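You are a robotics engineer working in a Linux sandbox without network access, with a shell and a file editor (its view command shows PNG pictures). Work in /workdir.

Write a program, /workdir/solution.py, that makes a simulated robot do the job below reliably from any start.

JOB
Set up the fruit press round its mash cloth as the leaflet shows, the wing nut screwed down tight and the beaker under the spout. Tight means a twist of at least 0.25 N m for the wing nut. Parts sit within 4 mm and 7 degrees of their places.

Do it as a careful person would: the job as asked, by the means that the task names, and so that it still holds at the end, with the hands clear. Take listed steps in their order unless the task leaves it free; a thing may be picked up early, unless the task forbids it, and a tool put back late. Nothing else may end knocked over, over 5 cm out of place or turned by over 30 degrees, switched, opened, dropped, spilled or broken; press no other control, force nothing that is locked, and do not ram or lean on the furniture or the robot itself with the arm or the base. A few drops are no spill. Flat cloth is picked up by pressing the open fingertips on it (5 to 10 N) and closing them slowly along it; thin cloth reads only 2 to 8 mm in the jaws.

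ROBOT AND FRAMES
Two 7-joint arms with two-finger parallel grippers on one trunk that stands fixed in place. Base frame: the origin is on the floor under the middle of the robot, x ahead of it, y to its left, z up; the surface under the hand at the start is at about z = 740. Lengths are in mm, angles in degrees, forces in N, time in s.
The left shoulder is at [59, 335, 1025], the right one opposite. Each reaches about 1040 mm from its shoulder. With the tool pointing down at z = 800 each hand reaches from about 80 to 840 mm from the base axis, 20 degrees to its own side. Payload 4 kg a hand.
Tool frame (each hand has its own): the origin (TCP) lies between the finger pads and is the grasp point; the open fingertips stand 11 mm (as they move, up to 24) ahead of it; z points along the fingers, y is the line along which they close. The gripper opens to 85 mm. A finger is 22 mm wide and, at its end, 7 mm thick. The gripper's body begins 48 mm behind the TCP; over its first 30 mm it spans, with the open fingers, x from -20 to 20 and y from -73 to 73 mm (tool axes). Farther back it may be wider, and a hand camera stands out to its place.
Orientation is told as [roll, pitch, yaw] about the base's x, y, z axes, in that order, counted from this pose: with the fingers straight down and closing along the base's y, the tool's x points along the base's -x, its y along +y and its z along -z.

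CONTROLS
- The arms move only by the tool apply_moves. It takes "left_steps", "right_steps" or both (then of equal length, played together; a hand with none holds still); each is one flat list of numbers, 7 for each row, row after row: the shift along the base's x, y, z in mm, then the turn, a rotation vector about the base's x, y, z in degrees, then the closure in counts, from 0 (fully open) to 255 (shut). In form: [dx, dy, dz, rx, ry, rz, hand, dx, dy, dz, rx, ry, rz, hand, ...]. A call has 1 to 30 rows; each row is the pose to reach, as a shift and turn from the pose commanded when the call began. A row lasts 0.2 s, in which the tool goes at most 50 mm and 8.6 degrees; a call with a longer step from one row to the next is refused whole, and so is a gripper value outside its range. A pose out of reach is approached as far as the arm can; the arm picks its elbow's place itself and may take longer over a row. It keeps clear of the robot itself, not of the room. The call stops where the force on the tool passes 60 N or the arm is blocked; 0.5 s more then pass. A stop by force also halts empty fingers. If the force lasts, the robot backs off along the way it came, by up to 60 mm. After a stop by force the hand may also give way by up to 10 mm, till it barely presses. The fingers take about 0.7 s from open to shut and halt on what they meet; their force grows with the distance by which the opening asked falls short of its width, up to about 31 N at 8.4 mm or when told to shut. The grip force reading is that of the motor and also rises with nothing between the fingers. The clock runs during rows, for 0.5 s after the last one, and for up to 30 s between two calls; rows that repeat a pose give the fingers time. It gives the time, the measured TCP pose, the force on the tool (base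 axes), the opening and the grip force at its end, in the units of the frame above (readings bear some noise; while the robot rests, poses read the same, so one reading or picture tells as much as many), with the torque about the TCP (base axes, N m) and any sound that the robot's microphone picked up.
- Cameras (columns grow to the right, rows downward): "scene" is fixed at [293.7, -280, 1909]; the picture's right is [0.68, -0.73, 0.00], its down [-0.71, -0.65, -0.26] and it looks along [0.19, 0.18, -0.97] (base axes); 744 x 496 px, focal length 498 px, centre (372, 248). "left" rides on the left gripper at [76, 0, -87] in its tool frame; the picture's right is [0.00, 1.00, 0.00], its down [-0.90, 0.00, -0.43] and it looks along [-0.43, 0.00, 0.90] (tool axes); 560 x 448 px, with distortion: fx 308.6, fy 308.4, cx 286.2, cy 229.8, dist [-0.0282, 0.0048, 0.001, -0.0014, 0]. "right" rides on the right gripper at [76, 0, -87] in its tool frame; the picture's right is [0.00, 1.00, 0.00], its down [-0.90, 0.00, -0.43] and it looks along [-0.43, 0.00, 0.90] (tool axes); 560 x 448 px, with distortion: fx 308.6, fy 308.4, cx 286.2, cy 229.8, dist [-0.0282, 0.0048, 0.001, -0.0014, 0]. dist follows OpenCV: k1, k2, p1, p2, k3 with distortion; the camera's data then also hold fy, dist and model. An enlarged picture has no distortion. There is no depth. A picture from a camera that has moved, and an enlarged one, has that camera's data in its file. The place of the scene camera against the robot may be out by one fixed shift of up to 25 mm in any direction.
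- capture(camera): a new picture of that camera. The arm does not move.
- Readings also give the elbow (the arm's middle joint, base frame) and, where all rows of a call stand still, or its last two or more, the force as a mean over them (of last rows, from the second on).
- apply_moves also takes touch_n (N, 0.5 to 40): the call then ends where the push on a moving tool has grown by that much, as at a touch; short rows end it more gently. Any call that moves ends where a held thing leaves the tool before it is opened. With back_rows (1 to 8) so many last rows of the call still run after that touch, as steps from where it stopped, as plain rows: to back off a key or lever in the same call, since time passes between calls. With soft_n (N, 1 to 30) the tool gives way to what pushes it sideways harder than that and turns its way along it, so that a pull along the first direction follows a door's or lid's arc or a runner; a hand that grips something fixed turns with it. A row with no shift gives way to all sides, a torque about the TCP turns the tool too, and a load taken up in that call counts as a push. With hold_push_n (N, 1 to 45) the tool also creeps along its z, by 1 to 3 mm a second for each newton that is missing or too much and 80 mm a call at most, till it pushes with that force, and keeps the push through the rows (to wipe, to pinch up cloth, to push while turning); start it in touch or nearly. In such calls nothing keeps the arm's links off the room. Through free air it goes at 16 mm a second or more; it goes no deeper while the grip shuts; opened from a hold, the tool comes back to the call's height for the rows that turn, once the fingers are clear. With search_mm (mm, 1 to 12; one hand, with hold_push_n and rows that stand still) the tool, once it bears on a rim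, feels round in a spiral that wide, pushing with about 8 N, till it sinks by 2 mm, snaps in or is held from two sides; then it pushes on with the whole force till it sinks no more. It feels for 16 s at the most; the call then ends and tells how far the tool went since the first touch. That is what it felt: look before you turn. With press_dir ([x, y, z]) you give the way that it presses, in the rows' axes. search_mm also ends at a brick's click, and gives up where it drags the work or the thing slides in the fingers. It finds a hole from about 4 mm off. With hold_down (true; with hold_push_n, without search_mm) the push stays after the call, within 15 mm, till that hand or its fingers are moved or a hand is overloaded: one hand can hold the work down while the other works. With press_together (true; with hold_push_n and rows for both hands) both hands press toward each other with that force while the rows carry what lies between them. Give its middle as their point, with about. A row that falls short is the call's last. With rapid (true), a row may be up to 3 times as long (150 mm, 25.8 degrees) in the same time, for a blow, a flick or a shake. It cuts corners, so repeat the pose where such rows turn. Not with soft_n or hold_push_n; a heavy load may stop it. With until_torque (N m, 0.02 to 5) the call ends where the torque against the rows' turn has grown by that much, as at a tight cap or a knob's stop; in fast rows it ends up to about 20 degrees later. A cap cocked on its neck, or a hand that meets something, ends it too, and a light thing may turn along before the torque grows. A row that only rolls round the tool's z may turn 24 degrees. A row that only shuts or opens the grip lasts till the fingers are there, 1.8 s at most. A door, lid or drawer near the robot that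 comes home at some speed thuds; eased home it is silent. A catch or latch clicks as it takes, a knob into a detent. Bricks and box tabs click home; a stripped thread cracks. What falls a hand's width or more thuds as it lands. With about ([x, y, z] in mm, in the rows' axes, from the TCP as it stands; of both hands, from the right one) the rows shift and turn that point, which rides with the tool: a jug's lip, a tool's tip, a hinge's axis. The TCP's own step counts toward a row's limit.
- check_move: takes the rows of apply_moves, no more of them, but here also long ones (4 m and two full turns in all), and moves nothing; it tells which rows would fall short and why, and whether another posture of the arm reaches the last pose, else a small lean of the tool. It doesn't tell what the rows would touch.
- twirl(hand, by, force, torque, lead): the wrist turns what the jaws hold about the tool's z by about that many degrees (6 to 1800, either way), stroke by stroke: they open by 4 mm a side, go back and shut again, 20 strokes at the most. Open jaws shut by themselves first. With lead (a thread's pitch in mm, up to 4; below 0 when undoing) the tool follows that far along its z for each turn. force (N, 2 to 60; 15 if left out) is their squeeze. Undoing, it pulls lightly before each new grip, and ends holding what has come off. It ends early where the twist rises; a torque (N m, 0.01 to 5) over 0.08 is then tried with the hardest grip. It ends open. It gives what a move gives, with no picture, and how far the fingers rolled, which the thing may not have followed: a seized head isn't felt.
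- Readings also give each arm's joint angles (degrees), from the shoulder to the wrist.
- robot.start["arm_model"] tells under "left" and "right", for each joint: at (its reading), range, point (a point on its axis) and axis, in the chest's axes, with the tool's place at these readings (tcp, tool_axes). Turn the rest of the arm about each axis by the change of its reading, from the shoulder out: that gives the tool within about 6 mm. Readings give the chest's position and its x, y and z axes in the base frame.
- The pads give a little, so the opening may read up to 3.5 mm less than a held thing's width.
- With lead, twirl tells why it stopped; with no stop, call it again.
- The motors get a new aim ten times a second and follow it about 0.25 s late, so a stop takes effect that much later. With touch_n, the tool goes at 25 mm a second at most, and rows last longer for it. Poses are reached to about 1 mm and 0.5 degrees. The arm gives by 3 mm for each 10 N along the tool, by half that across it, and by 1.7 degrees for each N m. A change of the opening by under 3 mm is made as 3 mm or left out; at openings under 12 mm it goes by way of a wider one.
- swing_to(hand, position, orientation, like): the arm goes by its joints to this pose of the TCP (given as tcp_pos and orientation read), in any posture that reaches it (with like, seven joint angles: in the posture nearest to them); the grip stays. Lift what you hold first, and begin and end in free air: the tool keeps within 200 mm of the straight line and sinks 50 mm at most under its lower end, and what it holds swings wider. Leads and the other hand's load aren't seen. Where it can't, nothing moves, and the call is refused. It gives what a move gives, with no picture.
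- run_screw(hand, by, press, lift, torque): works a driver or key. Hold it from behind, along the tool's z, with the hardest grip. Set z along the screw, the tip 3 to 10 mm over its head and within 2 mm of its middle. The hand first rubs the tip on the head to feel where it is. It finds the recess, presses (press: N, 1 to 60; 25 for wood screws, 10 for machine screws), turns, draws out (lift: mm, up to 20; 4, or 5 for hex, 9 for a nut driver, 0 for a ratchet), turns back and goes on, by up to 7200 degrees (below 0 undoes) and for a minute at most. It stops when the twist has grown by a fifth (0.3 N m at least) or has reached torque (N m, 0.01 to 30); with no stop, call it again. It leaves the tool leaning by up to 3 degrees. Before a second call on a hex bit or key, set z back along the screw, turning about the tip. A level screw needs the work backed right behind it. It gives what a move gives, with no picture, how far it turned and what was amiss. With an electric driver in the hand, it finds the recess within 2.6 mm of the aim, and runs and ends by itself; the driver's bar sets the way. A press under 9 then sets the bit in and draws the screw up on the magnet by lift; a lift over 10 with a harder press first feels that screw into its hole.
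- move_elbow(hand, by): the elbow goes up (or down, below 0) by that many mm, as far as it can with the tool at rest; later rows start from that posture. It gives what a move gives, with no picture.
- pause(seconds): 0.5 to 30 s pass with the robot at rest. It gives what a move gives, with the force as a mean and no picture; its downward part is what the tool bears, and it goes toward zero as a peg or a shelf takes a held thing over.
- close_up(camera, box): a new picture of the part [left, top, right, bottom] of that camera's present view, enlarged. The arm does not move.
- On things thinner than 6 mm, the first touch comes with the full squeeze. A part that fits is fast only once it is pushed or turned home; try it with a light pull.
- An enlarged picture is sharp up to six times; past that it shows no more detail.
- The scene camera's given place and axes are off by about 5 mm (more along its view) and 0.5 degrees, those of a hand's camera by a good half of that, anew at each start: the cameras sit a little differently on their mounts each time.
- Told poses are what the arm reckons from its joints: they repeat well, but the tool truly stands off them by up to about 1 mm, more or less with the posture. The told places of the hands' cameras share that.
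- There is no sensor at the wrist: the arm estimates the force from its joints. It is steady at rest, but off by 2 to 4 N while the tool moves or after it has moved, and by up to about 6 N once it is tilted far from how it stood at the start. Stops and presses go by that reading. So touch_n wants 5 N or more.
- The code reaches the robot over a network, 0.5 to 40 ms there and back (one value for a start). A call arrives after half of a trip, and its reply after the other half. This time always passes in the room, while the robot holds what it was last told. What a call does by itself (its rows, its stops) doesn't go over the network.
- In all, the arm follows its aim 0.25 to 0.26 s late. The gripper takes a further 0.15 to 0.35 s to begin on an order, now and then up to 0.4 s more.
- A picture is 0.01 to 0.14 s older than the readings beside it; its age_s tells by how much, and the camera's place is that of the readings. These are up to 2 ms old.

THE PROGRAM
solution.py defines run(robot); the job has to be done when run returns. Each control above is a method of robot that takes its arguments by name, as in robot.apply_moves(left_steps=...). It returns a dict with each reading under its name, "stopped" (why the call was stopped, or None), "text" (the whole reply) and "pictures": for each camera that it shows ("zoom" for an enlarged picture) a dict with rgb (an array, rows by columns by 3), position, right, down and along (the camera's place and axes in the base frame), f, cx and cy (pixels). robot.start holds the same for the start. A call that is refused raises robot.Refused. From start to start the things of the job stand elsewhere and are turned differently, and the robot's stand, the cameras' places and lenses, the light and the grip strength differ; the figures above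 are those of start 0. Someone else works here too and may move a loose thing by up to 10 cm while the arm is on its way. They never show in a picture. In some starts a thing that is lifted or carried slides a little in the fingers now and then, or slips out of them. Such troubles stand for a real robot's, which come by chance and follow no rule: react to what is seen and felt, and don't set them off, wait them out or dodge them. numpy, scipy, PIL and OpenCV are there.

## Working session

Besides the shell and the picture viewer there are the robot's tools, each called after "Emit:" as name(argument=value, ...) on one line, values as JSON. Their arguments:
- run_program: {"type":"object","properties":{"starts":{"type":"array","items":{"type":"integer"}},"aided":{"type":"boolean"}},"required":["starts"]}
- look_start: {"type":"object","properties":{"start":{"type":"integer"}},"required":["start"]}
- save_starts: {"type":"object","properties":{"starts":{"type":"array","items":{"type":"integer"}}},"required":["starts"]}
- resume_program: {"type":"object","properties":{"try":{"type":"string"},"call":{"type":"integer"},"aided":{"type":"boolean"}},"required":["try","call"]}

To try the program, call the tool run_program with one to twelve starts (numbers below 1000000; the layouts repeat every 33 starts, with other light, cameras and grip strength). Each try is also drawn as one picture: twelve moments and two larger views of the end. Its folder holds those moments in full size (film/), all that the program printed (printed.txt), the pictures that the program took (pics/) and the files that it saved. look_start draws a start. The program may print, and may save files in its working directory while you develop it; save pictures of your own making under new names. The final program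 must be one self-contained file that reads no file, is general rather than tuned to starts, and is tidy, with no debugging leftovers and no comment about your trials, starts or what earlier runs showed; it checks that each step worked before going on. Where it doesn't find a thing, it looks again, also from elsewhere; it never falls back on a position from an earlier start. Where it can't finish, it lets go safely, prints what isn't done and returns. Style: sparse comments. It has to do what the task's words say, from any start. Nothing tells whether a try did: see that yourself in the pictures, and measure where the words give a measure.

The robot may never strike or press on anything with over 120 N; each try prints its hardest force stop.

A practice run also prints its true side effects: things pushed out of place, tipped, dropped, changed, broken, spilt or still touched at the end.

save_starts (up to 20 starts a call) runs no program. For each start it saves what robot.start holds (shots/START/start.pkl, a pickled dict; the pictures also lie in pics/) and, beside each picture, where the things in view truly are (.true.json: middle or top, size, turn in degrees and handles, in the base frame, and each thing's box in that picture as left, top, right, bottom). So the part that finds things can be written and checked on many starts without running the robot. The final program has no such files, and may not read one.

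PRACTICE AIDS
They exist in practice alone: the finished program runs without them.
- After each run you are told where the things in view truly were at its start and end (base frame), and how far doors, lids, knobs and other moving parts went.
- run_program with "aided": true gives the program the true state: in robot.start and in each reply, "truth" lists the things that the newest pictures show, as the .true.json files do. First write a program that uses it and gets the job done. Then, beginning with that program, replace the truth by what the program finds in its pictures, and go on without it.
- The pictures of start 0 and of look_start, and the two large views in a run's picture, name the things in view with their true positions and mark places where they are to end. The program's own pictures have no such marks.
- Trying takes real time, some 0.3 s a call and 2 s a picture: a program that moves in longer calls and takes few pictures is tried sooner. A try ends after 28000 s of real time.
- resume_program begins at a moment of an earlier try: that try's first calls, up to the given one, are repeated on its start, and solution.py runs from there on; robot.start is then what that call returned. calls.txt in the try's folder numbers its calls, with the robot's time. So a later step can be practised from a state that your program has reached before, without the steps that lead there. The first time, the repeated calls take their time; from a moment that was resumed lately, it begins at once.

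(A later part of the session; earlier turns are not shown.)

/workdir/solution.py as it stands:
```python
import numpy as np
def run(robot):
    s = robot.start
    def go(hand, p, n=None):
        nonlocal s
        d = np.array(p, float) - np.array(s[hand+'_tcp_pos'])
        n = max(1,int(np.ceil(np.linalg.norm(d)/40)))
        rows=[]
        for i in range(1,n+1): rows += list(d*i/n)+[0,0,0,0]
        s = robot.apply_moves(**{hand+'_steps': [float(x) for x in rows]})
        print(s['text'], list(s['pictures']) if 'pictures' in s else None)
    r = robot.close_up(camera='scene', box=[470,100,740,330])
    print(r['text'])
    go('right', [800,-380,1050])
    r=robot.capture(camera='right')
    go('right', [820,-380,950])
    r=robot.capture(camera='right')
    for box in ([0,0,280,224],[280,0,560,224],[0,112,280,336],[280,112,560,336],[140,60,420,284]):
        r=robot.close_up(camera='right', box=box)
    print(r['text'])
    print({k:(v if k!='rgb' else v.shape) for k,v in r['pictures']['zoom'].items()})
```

View /tmp/m0.png

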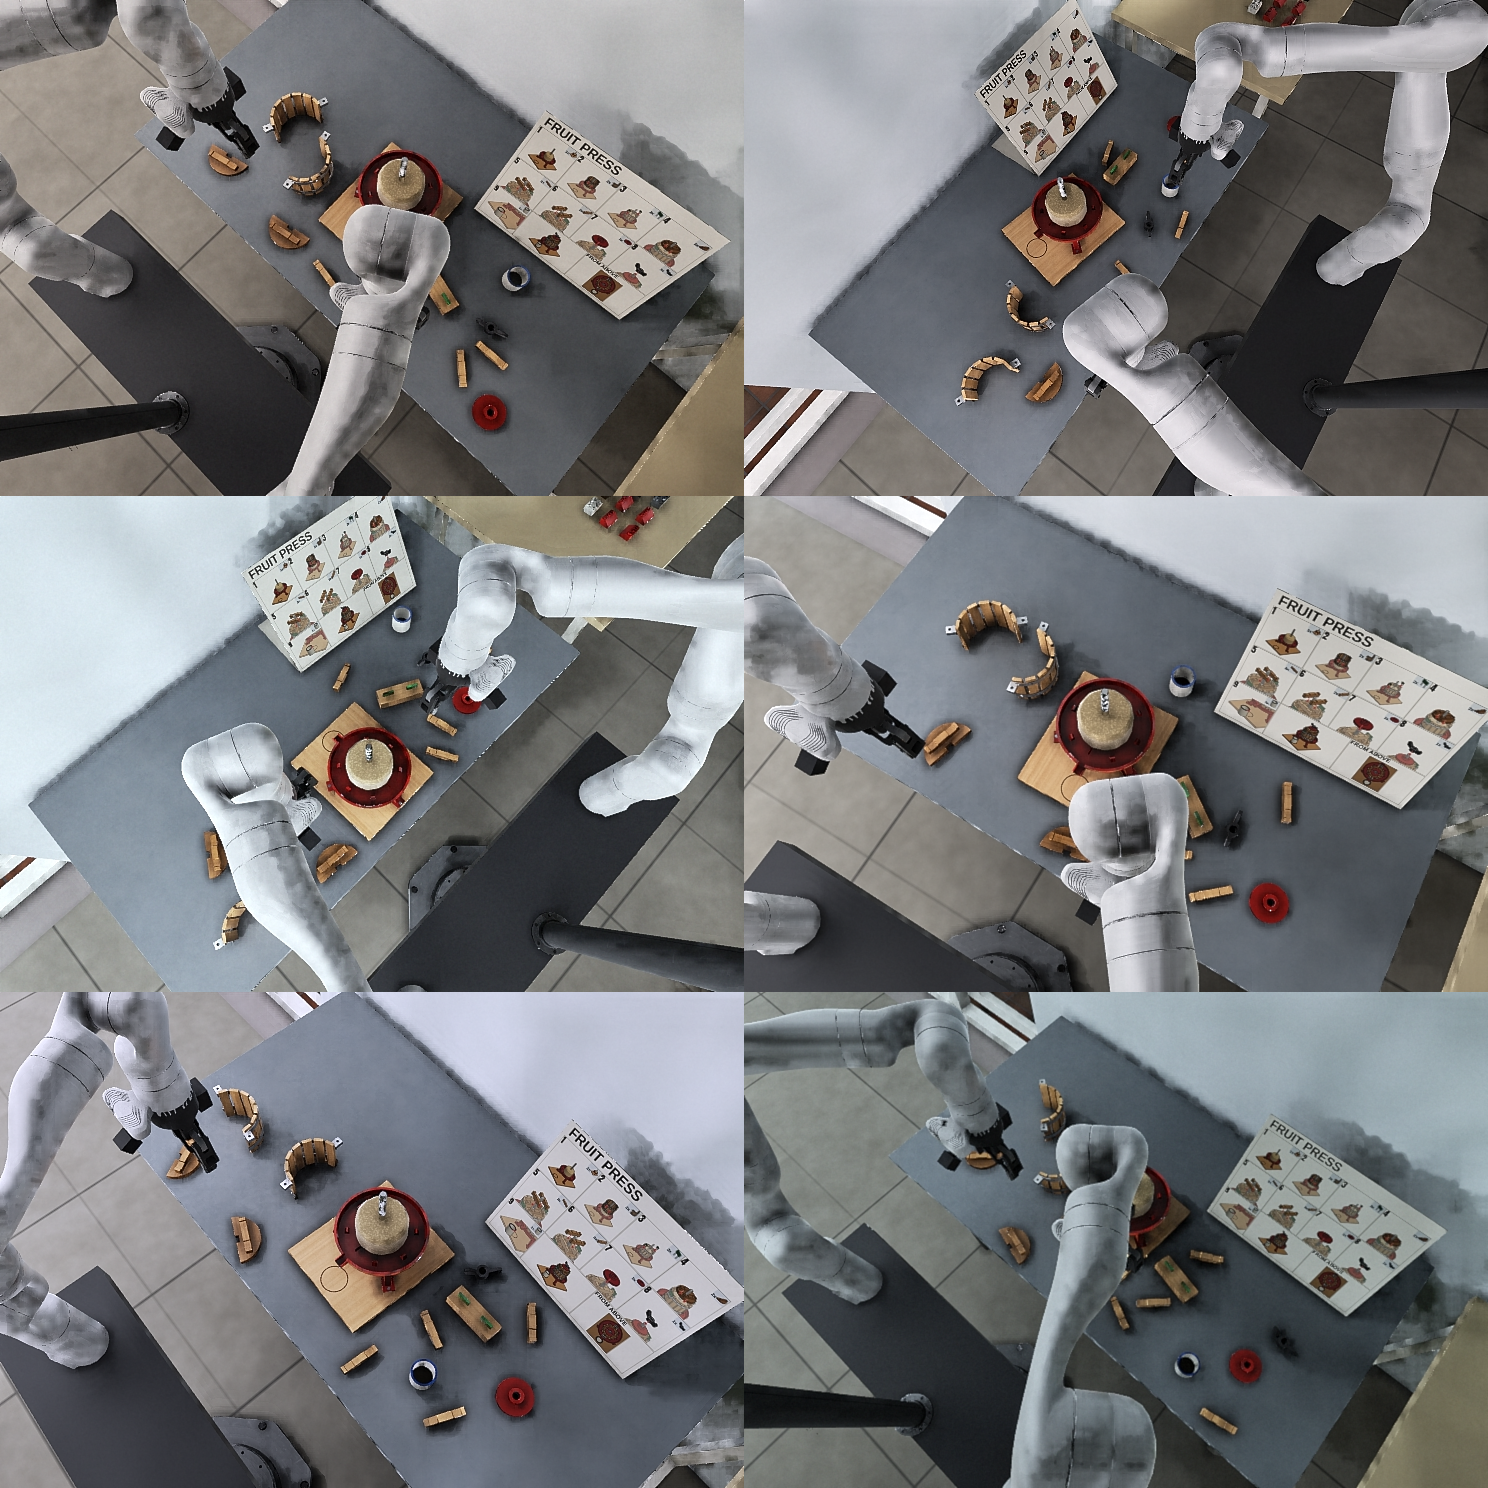

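```bash
cd /workdir; ls -R runs/002_start0; cat runs/002_start0/calls.txt; python3 - <<'E'
import json
for i in range(20):
    T={}
    for c in ['scene','left','right']:
        for t in json.load(open(f'shots/{i}/pics/000_{c}.true.json'))['things']:
            T[(t['name'],tuple(t['centre']))]=t
    print(i)
    for k in sorted(T):
        t=T[k]; print('   ',t['name'],t['centre'],t['size'],t['yaw'],t['tilt'], {a:b for a,b in t.items() if a not in ('name','centre','size','yaw','tilt','foot_top_z','box')} or '')
E
```

```text
runs/002_start0:
calls.txt
film
film.png
pics
printed.txt
solution.py

runs/002_start0/film:
00_0s.png
01_0s.png
02_0s.png
03_0s.png
04_0s.png
05_0s.png
06_4s.png
07_4s.png
08_4s.png
09_4s.png
10_4s.png
11_4s.png

runs/002_start0/pics:
000_left.json
000_left.png
000_right.json
000_right.png
000_scene.json
000_scene.png
001_zoom.json
001_zoom.png
003_right.json
003_right.png
005_right.json
005_right.png
006_zoom.json
006_zoom.png
007_zoom.json
007_zoom.png
008_zoom.json
008_zoom.png
009_zoom.json
009_zoom.png
010_zoom.json
010_zoom.png
1 0.0 s close_up
2 3.2 s apply_moves
3 3.2 s capture
4 4.2 s apply_moves
5 4.2 s capture
6 4.2 s close_up
7 4.3 s close_up
8 4.3 s close_up
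9 4.3 s close_up
10 4.3 s close_up
0
    basket half [565.0, 147.0, 786.0] [62.0, 168.0, 92.0] -82.0 0 
    basket half [635.0, 293.0, 786.0] [62.0, 168.0, 92.0] 71.0 0 
    half board [402.0, 99.0, 753.0] [54.0, 110.0, 26.0] -171.0 0 
    half board [433.0, 345.0, 753.0] [54.0, 110.0, 26.0] -169.0 0 
    juice beaker [690.0, -372.0, 766.0] [50.0, 50.0, 52.0] 23.0 0 
    locking staple [542.0, -285.0, 767.0] [30.0, 6.0, 38.0] -107.0 0 
    locking staple [561.0, -223.0, 767.0] [30.0, 6.0, 38.0] -107.0 0 
    notched block [399.0, -41.0, 750.0] [80.0, 14.0, 20.0] 79.0 0 
    notched block [450.0, -255.0, 750.0] [80.0, 14.0, 20.0] 156.0 0 
    notched block [452.0, -412.0, 750.0] [80.0, 14.0, 20.0] -135.0 0 
    notched block [519.0, -443.0, 750.0] [80.0, 14.0, 20.0] 91.0 0 
    press base [626.0, -43.0, 863.0] [230.0, 275.0, 246.0] -88.0 0 
    pressure plate [422.0, -517.0, 750.0] [74.0, 74.0, 20.0] -137.0 0 
    staple block [551.0, -254.0, 755.0] [116.0, 40.0, 30.0] -107.0 0 
    wing nut [566.0, -403.0, 755.0] [80.0, 27.0, 30.0] -77.0 0 
1
    basket half [652.0, 428.0, 786.0] [62.0, 168.0, 92.0] -21.0 0 
    basket half [670.0, 256.0, 786.0] [62.0, 168.0, 92.0] 82.0 0 
    half board [518.0, 367.0, 753.0] [54.0, 110.0, 26.0] 174.0 0 
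    half board [524.0, 150.0, 753.0] [54.0, 110.0, 26.0] -88.0 0 
    juice beaker [566.0, -283.0, 766.0] [50.0, 50.0, 52.0] 135.0 0 
    locking staple [728.0, -291.0, 767.0] [30.0, 6.0, 38.0] -92.0 0 
    locking staple [730.0, -227.0, 767.0] [30.0, 6.0, 38.0] -92.0 0 
    notched block [475.0, -203.0, 750.0] [80.0, 14.0, 20.0] -76.0 0 
    notched block [525.0, 10.0, 750.0] [80.0, 14.0, 20.0] -15.0 0 
    notched block [585.0, -391.0, 750.0] [80.0, 14.0, 20.0] -67.0 0 
    notched block [790.0, -280.0, 750.0] [80.0, 14.0, 20.0] 109.0 0 
    press base [754.0, -4.0, 863.0] [230.0, 275.0, 246.0] 168.0 0 
    pressure plate [664.0, -494.0, 750.0] [74.0, 74.0, 20.0] 96.0 0 
    staple block [729.0, -259.0, 755.0] [116.0, 40.0, 30.0] -92.0 0 
    wing nut [553.0, -146.0, 755.0] [80.0, 27.0, 30.0] 127.0 0 
2
    basket half [442.0, 443.0, 786.0] [62.0, 168.0, 92.0] -15.0 0 
    basket half [599.0, 227.0, 786.0] [62.0, 168.0, 92.0] 94.0 0 
    half board [408.0, 237.0, 753.0] [54.0, 110.0, 26.0] -5.0 0 
    half board [607.0, 417.0, 753.0] [54.0, 110.0, 26.0] -121.0 0 
    juice beaker [735.0, -333.0, 766.0] [50.0, 50.0, 52.0] 54.0 0 
    locking staple [574.0, -203.0, 767.0] [30.0, 6.0, 38.0] -117.0 0 
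    locking staple [603.0, -146.0, 767.0] [30.0, 6.0, 38.0] -117.0 0 
    notched block [399.0, -132.0, 750.0] [80.0, 14.0, 20.0] -153.0 0 
    notched block [453.0, -191.0, 750.0] [80.0, 14.0, 20.0] 11.0 0 
    notched block [535.0, -416.0, 750.0] [80.0, 14.0, 20.0] -131.0 0 
    notched block [730.0, -102.0, 750.0] [80.0, 14.0, 20.0] -68.0 0 
    press base [516.0, 35.0, 863.0] [230.0, 275.0, 246.0] 91.0 0 
    pressure plate [454.0, -289.0, 750.0] [74.0, 74.0, 20.0] 59.0 0 
    staple block [588.0, -175.0, 755.0] [116.0, 40.0, 30.0] -117.0 0 
    wing nut [611.0, -306.0, 755.0] [80.0, 27.0, 30.0] -90.0 0 
3
    basket half [722.0, 201.0, 786.0] [62.0, 168.0, 92.0] -82.0 0 
    basket half [754.0, 351.0, 786.0] [62.0, 168.0, 92.0] 38.0 0 
    half board [450.0, -38.0, 753.0] [54.0, 110.0, 26.0] 12.0 0 
    half board [497.0, 303.0, 753.0] [54.0, 110.0, 26.0] 75.0 0 
    juice beaker [854.0, -68.0, 766.0] [50.0, 50.0, 52.0] -165.0 0 
    locking staple [608.0, -233.0, 767.0] [30.0, 6.0, 38.0] -127.0 0 
    locking staple [646.0, -183.0, 767.0] [30.0, 6.0, 38.0] -127.0 0 
    notched block [481.0, -145.0, 750.0] [80.0, 14.0, 20.0] 178.0 0 
    notched block [499.0, -321.0, 750.0] [80.0, 14.0, 20.0] 131.0 0 
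    notched block [530.0, -217.0, 750.0] [80.0, 14.0, 20.0] -71.0 0 
    notched block [732.0, -372.0, 750.0] [80.0, 14.0, 20.0] 24.0 0 
    press base [643.0, 11.0, 863.0] [230.0, 275.0, 246.0] -89.0 0 
    pressure plate [539.0, -425.0, 750.0] [74.0, 74.0, 20.0] -24.0 0 
    staple block [627.0, -208.0, 755.0] [116.0, 40.0, 30.0] -127.0 0 
    wing nut [629.0, -302.0, 755.0] [80.0, 27.0, 30.0] 5.0 0 
4
    basket half [613.0, 536.0, 786.0] [62.0, 168.0, 92.0] -7.0 0 
    basket half [642.0, 345.0, 786.0] [62.0, 168.0, 92.0] 94.0 0 
    half board [446.0, 305.0, 753.0] [54.0, 110.0, 26.0] -25.0 0 
    half board [454.0, 551.0, 753.0] [54.0, 110.0, 26.0] -60.0 0 
    juice beaker [531.0, -160.0, 766.0] [50.0, 50.0, 52.0] 4.0 0 
    locking staple [695.0, -167.0, 767.0] [30.0, 6.0, 38.0] -90.0 0 
    locking staple [695.0, -103.0, 767.0] [30.0, 6.0, 38.0] -90.0 0 
    notched block [458.0, -56.0, 750.0] [80.0, 14.0, 20.0] -6.0 0 
    notched block [512.0, -245.0, 750.0] [80.0, 14.0, 20.0] -24.0 0 
    notched block [608.0, -104.0, 750.0] [80.0, 14.0, 20.0] -110.0 0 
    notched block [773.0, -224.0, 750.0] [80.0, 14.0, 20.0] 45.0 0 
    press base [625.0, 104.0, 863.0] [230.0, 275.0, 246.0] -92.0 0 
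    pressure plate [643.0, -306.0, 750.0] [74.0, 74.0, 20.0] -169.0 0 
    wing nut [774.0, -81.0, 755.0] [80.0, 27.0, 30.0] 141.0 0 
5
    basket half [603.0, 150.0, 786.0] [62.0, 168.0, 92.0] -87.0 0 
    basket half [716.0, 306.0, 786.0] [62.0, 168.0, 92.0] -44.0 0 
    half board [387.0, 118.0, 753.0] [54.0, 110.0, 26.0] -16.0 0 
    half board [495.0, 364.0, 753.0] [54.0, 110.0, 26.0] -136.0 0 
    juice beaker [424.0, -394.0, 766.0] [50.0, 50.0, 52.0] -14.0 0 
    locking staple [564.0, -280.0, 767.0] [30.0, 6.0, 38.0] -103.0 0 
    locking staple [578.0, -217.0, 767.0] [30.0, 6.0, 38.0] -103.0 0 
    notched block [378.0, -520.0, 750.0] [80.0, 14.0, 20.0] 100.0 0 
    notched block [416.0, -199.0, 750.0] [80.0, 14.0, 20.0] 64.0 0 
    notched block [490.0, -243.0, 750.0] [80.0, 14.0, 20.0] 133.0 0 
    notched block [668.0, -269.0, 750.0] [80.0, 14.0, 20.0] -62.0 0 
    press base [612.0, -41.0, 863.0] [230.0, 275.0, 246.0] -94.0 0 
    pressure plate [516.0, -497.0, 750.0] [74.0, 74.0, 20.0] 67.0 0 
    staple block [571.0, -248.0, 755.0] [116.0, 40.0, 30.0] -103.0 0 
    wing nut [617.0, -531.0, 755.0] [80.0, 27.0, 30.0] 74.0 0 
6
    basket half [698.0, 508.0, 786.0] [62.0, 168.0, 92.0] -16.0 0 
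    basket half [719.0, 313.0, 786.0] [62.0, 168.0, 92.0] -60.0 0 
    half board [395.0, 297.0, 753.0] [54.0, 110.0, 26.0] -175.0 0 
    half board [522.0, 458.0, 753.0] [54.0, 110.0, 26.0] 156.0 0 
    juice beaker [735.0, -111.0, 766.0] [50.0, 50.0, 52.0] 164.0 0 
    locking staple [634.0, -130.0, 767.0] [30.0, 6.0, 38.0] -81.0 0 
    locking staple [644.0, -193.0, 767.0] [30.0, 6.0, 38.0] -81.0 0 
    notched block [379.0, -102.0, 750.0] [80.0, 14.0, 20.0] -88.0 0 
    notched block [486.0, -103.0, 750.0] [80.0, 14.0, 20.0] -19.0 0 
    notched block [553.0, -179.0, 750.0] [80.0, 14.0, 20.0] -178.0 0 
    notched block [561.0, -316.0, 750.0] [80.0, 14.0, 20.0] -82.0 0 
    press base [545.0, 83.0, 863.0] [230.0, 275.0, 246.0] -92.0 0 
    pressure plate [396.0, -221.0, 750.0] [74.0, 74.0, 20.0] -82.0 0 
    staple block [639.0, -161.0, 755.0] [116.0, 40.0, 30.0] -81.0 0 
    wing nut [457.0, -323.0, 755.0] [80.0, 27.0, 30.0] -58.0 0 
7
    basket half [647.0, 295.0, 786.0] [62.0, 168.0, 92.0] 112.0 0 
    basket half [680.0, 475.0, 786.0] [62.0, 168.0, 92.0] -100.0 0 
    half board [471.0, 464.0, 753.0] [54.0, 110.0, 26.0] -150.0 0 
    half board [483.0, 283.0, 753.0] [54.0, 110.0, 26.0] -95.0 0 
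    juice beaker [555.0, -122.0, 766.0] [50.0, 50.0, 52.0] 5.0 0 
    locking staple [719.0, -151.0, 767.0] [30.0, 6.0, 38.0] -115.0 0 
    locking staple [746.0, -93.0, 767.0] [30.0, 6.0, 38.0] -115.0 0 
    notched block [416.0, 154.0, 750.0] [80.0, 14.0, 20.0] 49.0 0 
    notched block [437.0, -124.0, 750.0] [80.0, 14.0, 20.0] 30.0 0 
    notched block [439.0, 59.0, 750.0] [80.0, 14.0, 20.0] -88.0 0 
    notched block [463.0, -216.0, 750.0] [80.0, 14.0, 20.0] -24.0 0 
    press base [637.0, 91.0, 863.0] [230.0, 275.0, 246.0] -94.0 0 
    pressure plate [472.0, -334.0, 750.0] [74.0, 74.0, 20.0] -85.0 0 
    wing nut [601.0, -216.0, 755.0] [80.0, 27.0, 30.0] 151.0 0 
8
    basket half [680.0, 461.0, 786.0] [62.0, 168.0, 92.0] -137.0 0 
    basket half [705.0, 278.0, 786.0] [62.0, 168.0, 92.0] 59.0 0 
    half board [456.0, 449.0, 753.0] [54.0, 110.0, 26.0] 94.0 0 
    half board [540.0, 288.0, 753.0] [54.0, 110.0, 26.0] 144.0 0 
    juice beaker [769.0, -131.0, 766.0] [50.0, 50.0, 52.0] -88.0 0 
    locking staple [648.0, -176.0, 767.0] [30.0, 6.0, 38.0] -101.0 0 
    locking staple [660.0, -113.0, 767.0] [30.0, 6.0, 38.0] -101.0 0 
    notched block [548.0, -214.0, 750.0] [80.0, 14.0, 20.0] -5.0 0 
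    notched block [552.0, -108.0, 750.0] [80.0, 14.0, 20.0] -63.0 0 
    notched block [622.0, -343.0, 750.0] [80.0, 14.0, 20.0] -149.0 0 
    notched block [624.0, -273.0, 750.0] [80.0, 14.0, 20.0] -20.0 0 
    press base [612.0, 70.0, 863.0] [230.0, 275.0, 246.0] -92.0 0 
    pressure plate [480.0, -309.0, 750.0] [74.0, 74.0, 20.0] -177.0 0 
    staple block [654.0, -144.0, 755.0] [116.0, 40.0, 30.0] -101.0 0 
    wing nut [785.0, -282.0, 755.0] [80.0, 27.0, 30.0] -50.0 0 
9
    basket half [704.0, 269.0, 786.0] [62.0, 168.0, 92.0] 122.0 0 
    basket half [752.0, 455.0, 786.0] [62.0, 168.0, 92.0] 4.0 0 
    half board [405.0, 199.0, 753.0] [54.0, 110.0, 26.0] -109.0 0 
    half board [618.0, 455.0, 753.0] [54.0, 110.0, 26.0] -122.0 0 
    juice beaker [581.0, -352.0, 766.0] [50.0, 50.0, 52.0] -20.0 0 
    locking staple [679.0, -146.0, 767.0] [30.0, 6.0, 38.0] -72.0 0 
    locking staple [698.0, -207.0, 767.0] [30.0, 6.0, 38.0] -72.0 0 
    notched block [456.0, -20.0, 750.0] [80.0, 14.0, 20.0] -92.0 0 
    notched block [480.0, -321.0, 750.0] [80.0, 14.0, 20.0] -32.0 0 
    notched block [607.0, -226.0, 750.0] [80.0, 14.0, 20.0] -122.0 0 
    notched block [774.0, -238.0, 750.0] [80.0, 14.0, 20.0] 127.0 0 
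    press base [681.0, 29.0, 863.0] [230.0, 275.0, 246.0] -93.0 0 
    pressure plate [549.0, -444.0, 750.0] [74.0, 74.0, 20.0] 179.0 0 
    staple block [689.0, -177.0, 755.0] [116.0, 40.0, 30.0] -72.0 0 
    wing nut [511.0, -232.0, 755.0] [80.0, 27.0, 30.0] -71.0 0 
10
    basket half [637.0, 171.0, 786.0] [62.0, 168.0, 92.0] 71.0 0 
    basket half [719.0, 332.0, 786.0] [62.0, 168.0, 92.0] -130.0 0 
    half board [409.0, 186.0, 753.0] [54.0, 110.0, 26.0] 155.0 0 
    half board [437.0, 399.0, 753.0] [54.0, 110.0, 26.0] -100.0 0 
    juice beaker [474.0, -482.0, 766.0] [50.0, 50.0, 52.0] 75.0 0 
    locking staple [619.0, -222.0, 767.0] [30.0, 6.0, 38.0] -84.0 0 
    locking staple [625.0, -286.0, 767.0] [30.0, 6.0, 38.0] -84.0 0 
    notched block [360.0, -353.0, 750.0] [80.0, 14.0, 20.0] -121.0 0 
    notched block [434.0, -254.0, 750.0] [80.0, 14.0, 20.0] -51.0 0 
    notched block [519.0, -252.0, 750.0] [80.0, 14.0, 20.0] -110.0 0 
    notched block [639.0, -433.0, 750.0] [80.0, 14.0, 20.0] -153.0 0 
    press base [508.0, -38.0, 863.0] [230.0, 275.0, 246.0] -90.0 0 
    pressure plate [455.0, -346.0, 750.0] [74.0, 74.0, 20.0] 87.0 0 
    staple block [622.0, -254.0, 755.0] [116.0, 40.0, 30.0] -84.0 0 
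    wing nut [732.0, -257.0, 755.0] [80.0, 27.0, 30.0] 14.0 0 
11
    basket half [791.0, 345.0, 786.0] [62.0, 168.0, 92.0] 117.0 0 
    basket half [921.0, 108.0, 786.0] [62.0, 168.0, 92.0] -34.0 0 
    half board [596.0, 224.0, 753.0] [54.0, 110.0, 26.0] -91.0 0 
    half board [620.0, 357.0, 753.0] [54.0, 110.0, 26.0] -58.0 0 
    juice beaker [804.0, -193.0, 766.0] [50.0, 50.0, 52.0] 45.0 0 
    locking staple [654.0, -252.0, 767.0] [30.0, 6.0, 38.0] -93.0 0 
    locking staple [658.0, -188.0, 767.0] [30.0, 6.0, 38.0] -93.0 0 
    notched block [642.0, -398.0, 750.0] [80.0, 14.0, 20.0] 84.0 0 
    notched block [703.0, -485.0, 750.0] [80.0, 14.0, 20.0] 123.0 0 
    notched block [755.0, -281.0, 750.0] [80.0, 14.0, 20.0] 178.0 0 
    notched block [771.0, -387.0, 750.0] [80.0, 14.0, 20.0] -53.0 0 
    press base [585.0, 2.0, 863.0] [230.0, 275.0, 246.0] 91.0 0 
    pressure plate [543.0, -368.0, 750.0] [74.0, 74.0, 20.0] -150.0 0 
    staple block [656.0, -220.0, 755.0] [116.0, 40.0, 30.0] -93.0 0 
    wing nut [565.0, -250.0, 755.0] [80.0, 27.0, 30.0] 144.0 0 
12
    basket half [677.0, 432.0, 786.0] [62.0, 168.0, 92.0] -165.0 0 
    basket half [753.0, 201.0, 786.0] [62.0, 168.0, 92.0] -82.0 0 
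    half board [414.0, 219.0, 753.0] [54.0, 110.0, 26.0] -178.0 0 
    half board [526.0, 218.0, 753.0] [54.0, 110.0, 26.0] -5.0 0 
    juice beaker [580.0, -417.0, 766.0] [50.0, 50.0, 52.0] -87.0 0 
    locking staple [616.0, -216.0, 767.0] [30.0, 6.0, 38.0] -61.0 0 
    locking staple [647.0, -272.0, 767.0] [30.0, 6.0, 38.0] -61.0 0 
    notched block [370.0, -110.0, 750.0] [80.0, 14.0, 20.0] 73.0 0 
    notched block [400.0, -294.0, 750.0] [80.0, 14.0, 20.0] 36.0 0 
    notched block [419.0, -359.0, 750.0] [80.0, 14.0, 20.0] 180.0 0 
    notched block [681.0, -431.0, 750.0] [80.0, 14.0, 20.0] -4.0 0 
    press base [566.0, -26.0, 863.0] [230.0, 275.0, 246.0] -85.0 0 
    pressure plate [550.0, -503.0, 750.0] [74.0, 74.0, 20.0] -90.0 0 
    staple block [631.0, -244.0, 755.0] [116.0, 40.0, 30.0] -61.0 0 
    wing nut [520.0, -279.0, 755.0] [80.0, 27.0, 30.0] -66.0 0 
13
    basket half [481.0, 229.0, 786.0] [62.0, 168.0, 92.0] -92.0 0 
    basket half [684.0, 345.0, 786.0] [62.0, 168.0, 92.0] 180.0 0 
    half board [349.0, 409.0, 753.0] [54.0, 110.0, 26.0] -163.0 0 
    half board [500.0, 339.0, 753.0] [54.0, 110.0, 26.0] 53.0 0 
    juice beaker [520.0, -344.0, 766.0] [50.0, 50.0, 52.0] -149.0 0 
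    locking staple [689.0, -250.0, 767.0] [30.0, 6.0, 38.0] -92.0 0 
    locking staple [692.0, -186.0, 767.0] [30.0, 6.0, 38.0] -92.0 0 
    notched block [421.0, -381.0, 750.0] [80.0, 14.0, 20.0] -10.0 0 
    notched block [436.0, -1.0, 750.0] [80.0, 14.0, 20.0] -77.0 0 
    notched block [597.0, -273.0, 750.0] [80.0, 14.0, 20.0] 121.0 0 
    notched block [743.0, -279.0, 750.0] [80.0, 14.0, 20.0] 95.0 0 
    press base [628.0, -22.0, 863.0] [230.0, 275.0, 246.0] -93.0 0 
    pressure plate [463.0, -227.0, 750.0] [74.0, 74.0, 20.0] -121.0 0 
    staple block [690.0, -218.0, 755.0] [116.0, 40.0, 30.0] -92.0 0 
    wing nut [556.0, -503.0, 755.0] [80.0, 27.0, 30.0] -176.0 0 
14
    basket half [658.0, 469.0, 786.0] [62.0, 168.0, 92.0] 152.0 0 
    basket half [697.0, 277.0, 786.0] [62.0, 168.0, 92.0] 84.0 0 
    half board [466.0, 448.0, 753.0] [54.0, 110.0, 26.0] -116.0 0 
    half board [496.0, 310.0, 753.0] [54.0, 110.0, 26.0] 8.0 0 
    juice beaker [662.0, -331.0, 766.0] [50.0, 50.0, 52.0] 45.0 0 
    locking staple [635.0, -212.0, 767.0] [30.0, 6.0, 38.0] -91.0 0 
    locking staple [637.0, -148.0, 767.0] [30.0, 6.0, 38.0] -91.0 0 
    notched block [447.0, -124.0, 750.0] [80.0, 14.0, 20.0] 98.0 0 
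    notched block [558.0, -172.0, 750.0] [80.0, 14.0, 20.0] 30.0 0 
    notched block [630.0, -76.0, 750.0] [80.0, 14.0, 20.0] 20.0 0 
    notched block [711.0, -174.0, 750.0] [80.0, 14.0, 20.0] -48.0 0 
    press base [603.0, 80.0, 863.0] [230.0, 275.0, 246.0] -90.0 0 
    pressure plate [449.0, -284.0, 750.0] [74.0, 74.0, 20.0] -111.0 0 
    staple block [636.0, -180.0, 755.0] [116.0, 40.0, 30.0] -91.0 0 
    wing nut [487.0, -370.0, 755.0] [80.0, 27.0, 30.0] -7.0 0 
15
    basket half [545.0, 252.0, 786.0] [62.0, 168.0, 92.0] -93.0 0 
    basket half [637.0, 372.0, 786.0] [62.0, 168.0, 92.0] 82.0 0 
    half board [399.0, 95.0, 753.0] [54.0, 110.0, 26.0] 55.0 0 
    half board [487.0, 394.0, 753.0] [54.0, 110.0, 26.0] -173.0 0 
    juice beaker [447.0, -223.0, 766.0] [50.0, 50.0, 52.0] -19.0 0 
    locking staple [621.0, -243.0, 767.0] [30.0, 6.0, 38.0] -104.0 0 
    locking staple [637.0, -181.0, 767.0] [30.0, 6.0, 38.0] -104.0 0 
    notched block [485.0, -109.0, 750.0] [80.0, 14.0, 20.0] -1.0 0 
    notched block [558.0, -188.0, 750.0] [80.0, 14.0, 20.0] -74.0 0 
    notched block [571.0, -367.0, 750.0] [80.0, 14.0, 20.0] -60.0 0 
    notched block [697.0, -338.0, 750.0] [80.0, 14.0, 20.0] 162.0 0 
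    press base [630.0, 71.0, 863.0] [230.0, 275.0, 246.0] -96.0 0 
    pressure plate [405.0, -410.0, 750.0] [74.0, 74.0, 20.0] -65.0 0 
    staple block [629.0, -212.0, 755.0] [116.0, 40.0, 30.0] -104.0 0 
    wing nut [717.0, -152.0, 755.0] [80.0, 27.0, 30.0] 80.0 0 
16
    basket half [699.0, 338.0, 786.0] [62.0, 168.0, 92.0] -105.0 0 
    basket half [735.0, 136.0, 786.0] [62.0, 168.0, 92.0] 163.0 0 
    half board [434.0, 183.0, 753.0] [54.0, 110.0, 26.0] -177.0 0 
    half board [513.0, 317.0, 753.0] [54.0, 110.0, 26.0] -93.0 0 
    juice beaker [722.0, -424.0, 766.0] [50.0, 50.0, 52.0] -11.0 0 
    locking staple [582.0, -406.0, 767.0] [30.0, 6.0, 38.0] -90.0 0 
    locking staple [583.0, -342.0, 767.0] [30.0, 6.0, 38.0] -90.0 0 
    notched block [398.0, -313.0, 750.0] [80.0, 14.0, 20.0] 42.0 0 
    notched block [410.0, -427.0, 750.0] [80.0, 14.0, 20.0] 46.0 0 
    notched block [422.0, -128.0, 750.0] [80.0, 14.0, 20.0] -120.0 0 
    notched block [499.0, -435.0, 750.0] [80.0, 14.0, 20.0] -85.0 0 
    press base [627.0, -107.0, 863.0] [230.0, 275.0, 246.0] -82.0 0 
    pressure plate [682.0, -579.0, 750.0] [74.0, 74.0, 20.0] -52.0 0 
    staple block [583.0, -374.0, 755.0] [116.0, 40.0, 30.0] -90.0 0 
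    wing nut [566.0, -538.0, 755.0] [80.0, 27.0, 30.0] 37.0 0 
17
    basket half [680.0, 399.0, 786.0] [62.0, 168.0, 92.0] -118.0 0 
    basket half [736.0, 219.0, 786.0] [62.0, 168.0, 92.0] -99.0 0 
    half board [508.0, 381.0, 753.0] [54.0, 110.0, 26.0] -79.0 0 
    half board [559.0, 238.0, 753.0] [54.0, 110.0, 26.0] 134.0 0 
    juice beaker [486.0, -207.0, 766.0] [50.0, 50.0, 52.0] 32.0 0 
    locking staple [719.0, -167.0, 767.0] [30.0, 6.0, 38.0] -80.0 0 
    locking staple [730.0, -230.0, 767.0] [30.0, 6.0, 38.0] -80.0 0 
    notched block [498.0, -358.0, 750.0] [80.0, 14.0, 20.0] 65.0 0 
    notched block [671.0, -391.0, 750.0] [80.0, 14.0, 20.0] 19.0 0 
    notched block [793.0, -153.0, 750.0] [80.0, 14.0, 20.0] -107.0 0 
    notched block [862.0, 73.0, 750.0] [80.0, 14.0, 20.0] 147.0 0 
    press base [635.0, 33.0, 863.0] [230.0, 275.0, 246.0] -93.0 0 
    pressure plate [613.0, -235.0, 750.0] [74.0, 74.0, 20.0] -89.0 0 
    staple block [724.0, -199.0, 755.0] [116.0, 40.0, 30.0] -80.0 0 
    wing nut [783.0, -397.0, 755.0] [80.0, 27.0, 30.0] -88.0 0 
18
    basket half [568.0, 361.0, 786.0] [62.0, 168.0, 92.0] -157.0 0 
    basket half [752.0, 164.0, 786.0] [62.0, 168.0, 92.0] 75.0 0 
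    half board [459.0, 313.0, 753.0] [54.0, 110.0, 26.0] -3.0 0 
    half board [517.0, 175.0, 753.0] [54.0, 110.0, 26.0] 156.0 0 
    juice beaker [751.0, -333.0, 766.0] [50.0, 50.0, 52.0] 142.0 0 
    locking staple [707.0, -183.0, 767.0] [30.0, 6.0, 38.0] -85.0 0 
    locking staple [713.0, -247.0, 767.0] [30.0, 6.0, 38.0] -85.0 0 
    notched block [418.0, -97.0, 750.0] [80.0, 14.0, 20.0] -115.0 0 
    notched block [473.0, -201.0, 750.0] [80.0, 14.0, 20.0] 114.0 0 
    notched block [646.0, -353.0, 750.0] [80.0, 14.0, 20.0] -57.0 0 
    notched block [791.0, -226.0, 750.0] [80.0, 14.0, 20.0] -170.0 0 
    press base [603.0, -20.0, 863.0] [230.0, 275.0, 246.0] -90.0 0 
    pressure plate [608.0, -190.0, 750.0] [74.0, 74.0, 20.0] 179.0 0 
    wing nut [512.0, -495.0, 755.0] [80.0, 27.0, 30.0] 148.0 0 
19
    basket half [705.0, 269.0, 786.0] [62.0, 168.0, 92.0] -91.0 0 
    basket half [776.0, 434.0, 786.0] [62.0, 168.0, 92.0] -153.0 0 
    half board [479.0, 238.0, 753.0] [54.0, 110.0, 26.0] 16.0 0 
    half board [506.0, 486.0, 753.0] [54.0, 110.0, 26.0] 34.0 0 
    juice beaker [673.0, -171.0, 766.0] [50.0, 50.0, 52.0] 76.0 0 
    locking staple [567.0, -248.0, 767.0] [30.0, 6.0, 38.0] -118.0 0 
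    locking staple [597.0, -191.0, 767.0] [30.0, 6.0, 38.0] -118.0 0 
    notched block [388.0, -163.0, 750.0] [80.0, 14.0, 20.0] 75.0 0 
    notched block [476.0, -154.0, 750.0] [80.0, 14.0, 20.0] 9.0 0 
    notched block [538.0, -358.0, 750.0] [80.0, 14.0, 20.0] -138.0 0 
    notched block [736.0, -120.0, 750.0] [80.0, 14.0, 20.0] -102.0 0 
    press base [536.0, 29.0, 863.0] [230.0, 275.0, 246.0] -88.0 0 
    pressure plate [377.0, -274.0, 750.0] [74.0, 74.0, 20.0] 178.0 0 
    staple block [582.0, -219.0, 755.0] [116.0, 40.0, 30.0] -118.0 0 
    wing nut [416.0, -372.0, 755.0] [80.0, 27.0, 30.0] 131.0 0 
```

View /workdir/runs/002_start0/pics/001_zoom.png

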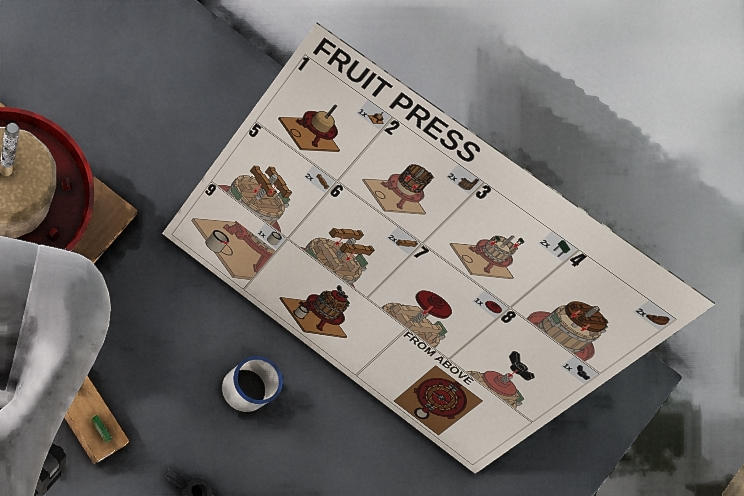

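View /workdir/runs/002_start0/pics/005_right.png

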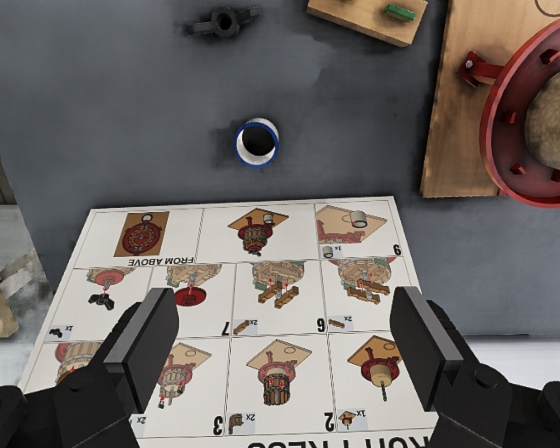

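View /workdir/runs/002_start0/film.png

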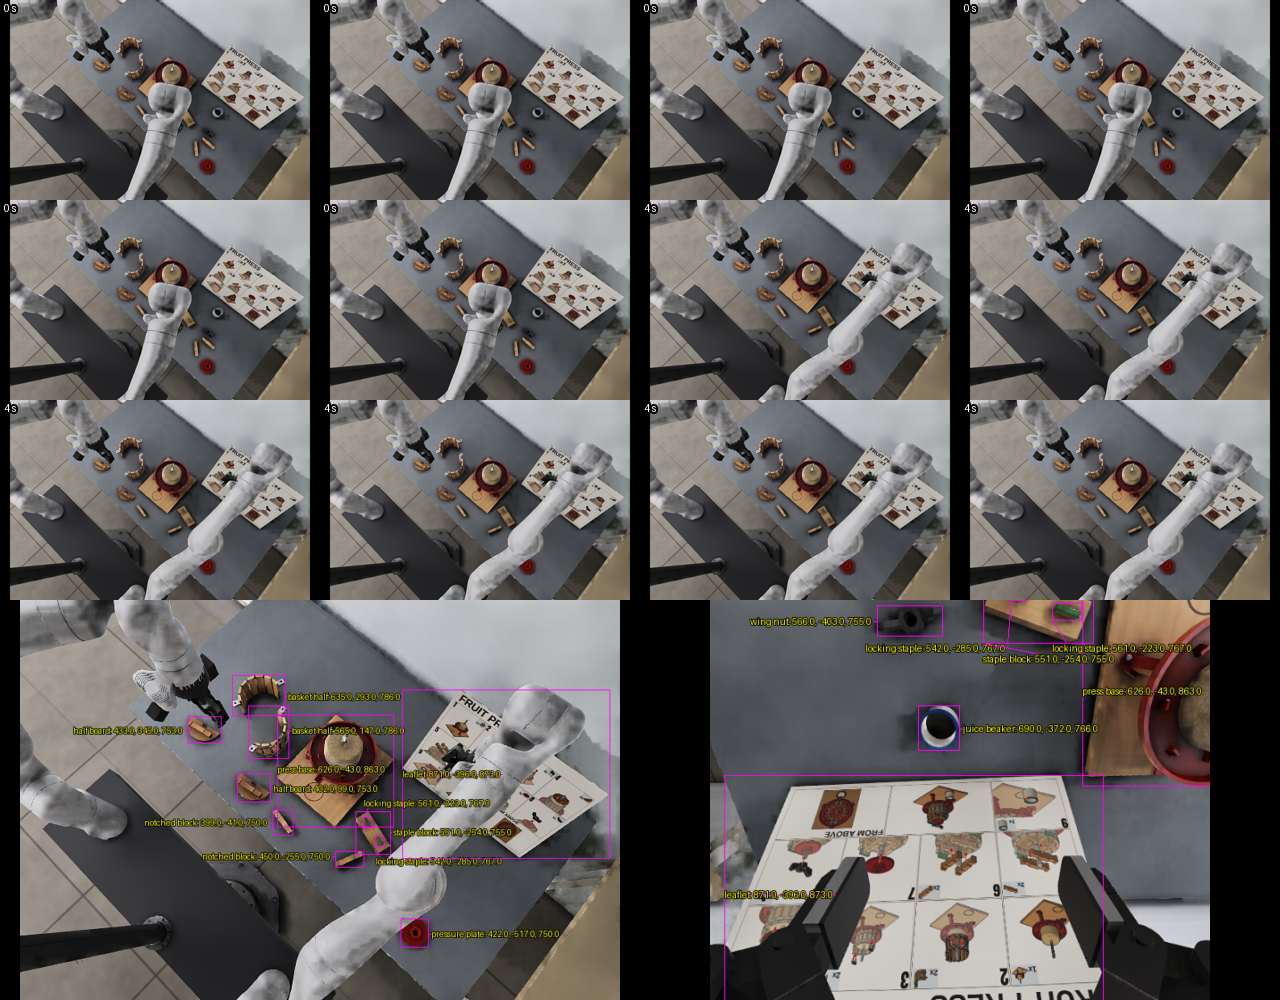

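```bash
cd /workdir; mkdir -p dev; cat > dev/lib0.py <<'E'
import numpy as np, cv2, pickle
from scipy.spatial.transform import Rotation as Rot
R0 = np.diag([-1.,1.,-1.])
def rpy(r,p,y): return Rot.from_euler('xyz',[r,p,y],degrees=True).as_matrix()@R0
class Arm:
    def __init__(s, robot):
        s.robot=robot; s.s=robot.start; s.grip={'left':0,'right':0}; s.log=[]
    def pos(s,h): return np.array(s.s[h+'_tcp_pos'],float)
    def rot(s,h): return rpy(*s.s[h+'_orientation'])
    def go(s,h,p=None,R=None,grip=None,step=45,ang=8,**kw):
        p0,Ra=s.pos(h),s.rot(h)
        p=p0 if p is None else np.array(p,float)
        R=Ra if R is None else R
        if grip is not None: s.grip[h]=grip
        d=p-p0; rv=Rot.from_matrix(R@Ra.T).as_rotvec(degrees=True)
        n=max(1,int(np.ceil(max(np.linalg.norm(d)/step,np.linalg.norm(rv)/ang))))
        done=0
        while done<n:
            m=min(30,n-done); rows=[]
            for i in range(1,m+1): rows+=list(d*i/n)+list(rv*i/n)+[s.grip[h]]
            s.s=s.robot.apply_moves(**{h+'_steps':[float(x) for x in rows]},**kw)
            done+=m
            if s.s['stopped']: break
        extra=[l for l in s.s['text'].split('\n') if not l.startswith(('left_','right_','chest','clock'))]
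        print(h,np.round(p,1),'->',s.s[h+'_tcp_pos'],s.s[h+'_orientation'],'F',s.s[h+'_force'],'gap',s.s[h+'_finger_gap'],'J',s.s[h+'_joint angles'],s.s['stopped'],extra)
        return s.s
    def snap(s,c):
        return s.robot.capture(camera=c)['pictures'][c]
    def zoom_at(s,h,pic,P,half):
        u,v=proj(pic,np.array([P]))[0]
        box=[u-half,v-half*0.8,u+half,v+half*0.8]
        box=[int(max(0,box[0])),int(max(0,box[1])),int(min(560,box[2])),int(min(448,box[3]))]
        return s.robot.close_up(camera=h,box=box)['pictures']['zoom']
def proj(pic,P):
    d=np.asarray(P,float)-pic['position']
    z=d@np.array(pic['along']); x=d@np.array(pic['right'])/z; y=d@np.array(pic['down'])/z
    if 'dist' in pic:
        k1,k2,p1,p2,k3=pic['dist']; r2=x*x+y*y; g=1+k1*r2+k2*r2*r2+k3*r2**3
        x,y=x*g+2*p1*x*y+p2*(r2+2*x*x), y*g+p1*(r2+2*y*y)+2*p2*x*y
    return np.stack([pic['cx']+pic['f']*x,pic['cy']+pic.get('fy',pic['f'])*y],-1)
E
cat dev/lib0.py > solution.py; cat >> solution.py <<'E'
def run(robot):
    A=Arm(robot)
    A.go('right',[620,-396,1010],rpy(0,-10,0))
    A.go('right',[660,-396,980],rpy(0,-35,0))
    pic=A.snap('right')
    c=np.array([871,-396,873.]); 
    for k,(w,hh) in enumerate([(w,hh) for hh in (70,-10,-100) for w in (150,50,-50,-150)]):
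        P=c+np.array([hh*0.6,w,hh*0.8])
        try: A.zoom_at('right',pic,P,65)
        except Exception as e: print(e)
E
```

```text
(no output)
```

Emit:
run_program(starts=[0])

```text
start 0: the program ran to its end; ended at 5 s after 15 calls; force stops 0; side effects: none; picture: runs/003_start0/film.png
truly, at the start (base frame, mm): press base middle [626.0, -43.0, 863.0], turned -88.0 degrees; basket half middle [565.0, 147.0, 786.0], turned -82.0 degrees; locking staple middle [561.0, -223.0, 767.0], turned -107.0 degrees; basket half middle [635.0, 293.0, 786.0], turned 71.0 degrees; locking staple middle [542.0, -285.0, 767.0], turned -107.0 degrees; half board middle [402.0, 99.0, 753.0], turned -171.0 degrees; half board middle [433.0, 345.0, 753.0], turned -169.0 degrees; notched block middle [399.0, -41.0, 750.0], turned 79.0 degrees; notched block middle [452.0, -412.0, 750.0], turned -135.0 degrees; notched block middle [450.0, -255.0, 750.0], turned 156.0 degrees; notched block middle [519.0, -443.0, 750.0], turned 91.0 degrees; pressure plate middle [422.0, -517.0, 750.0], turned -137.0 degrees; juice beaker middle [690.0, -372.0, 766.0], turned 23.0 degrees; wing nut middle [566.0, -403.0, 755.0], turned -77.0 degrees; staple block middle [551.0, -254.0, 755.0], turned -107.0 degrees
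truly, at the end (base frame, mm): press base middle [626.0, -43.0, 863.0], turned -88.0 degrees; basket half middle [565.0, 147.0, 786.0], turned -82.0 degrees; locking staple middle [561.0, -223.0, 767.0], turned -107.0 degrees; basket half middle [635.0, 293.0, 786.0], turned 71.0 degrees; locking staple middle [542.0, -285.0, 767.0], turned -107.0 degrees; half board middle [402.0, 99.0, 753.0], turned -171.0 degrees; half board middle [433.0, 345.0, 753.0], turned -169.0 degrees; notched block middle [399.0, -41.0, 750.0], turned 79.0 degrees; notched block middle [452.0, -412.0, 750.0], turned -135.0 degrees; notched block middle [450.0, -255.0, 750.0], turned 156.0 degrees; notched block middle [519.0, -443.0, 750.0], turned 91.0 degrees; pressure plate middle [422.0, -517.0, 750.0], turned -137.0 degrees; juice beaker middle [690.0, -372.0, 766.0], turned 23.0 degrees; wing nut middle [566.0, -403.0, 755.0], turned -77.0 degrees; leaflet middle [871.0, -396.0, 873.0], turned -88.0 degrees; staple block middle [551.0, -254.0, 755.0], turned -107.0 degrees
right [ 620. -396. 1010.] -> [619.3, -395.9, 1010.0] [0.1, -9.9, 0.1] F [-0.9, 0.0, 0.1] gap 85.2 J [-30.7, 35.3, -42.2, 73.9, 25.0, 69.6, 169.4] None ["right joints allow a turn about the tool's z of: [360.0, -20.0]"]
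right [ 660. -396.  980.] -> [660.0, -395.7, 980.4] [-0.1, -35.1, 0.2] F [1.1, 0.4, -1.4] gap 85.2 J [-38.7, 30.3, -43.9, 99.7, 41.7, 26.4, 152.9] None ["right joints allow a turn about the tool's z of: [360.0, -40.0]"]
```

```bash
cd /workdir; cat > dev/mont.py <<'E'
import sys
from PIL import Image, ImageDraw
def mont(files,out,cols=3,rot=0,scale=1.0):
    ims=[Image.open(f).convert('RGB').rotate(rot,expand=True) for f in files]
    ims=[i.resize((int(i.width*scale),int(i.height*scale)),Image.LANCZOS) for i in ims]
    w=max(i.width for i in ims);h=max(i.height for i in ims)
    rows=(len(ims)+cols-1)//cols
    W=Image.new('RGB',(w*cols,h*rows))
    d=ImageDraw.Draw(W)
    for j,i in enumerate(ims):
        W.paste(i,((j%cols)*w,(j//cols)*h)); d.text(((j%cols)*w+3,(j//cols)*h+3),files[j].split('/')[-1],fill=(255,255,0))
    W.save(out)
if __name__=='__main__':
    mont(sys.argv[5:],sys.argv[1],int(sys.argv[2]),int(sys.argv[3]),float(sys.argv[4]))
E
python3 dev/mont.py /tmp/m.png 4 180 0.85 runs/003_start0/pics/*zoom.png
```

```text
(no output)
```

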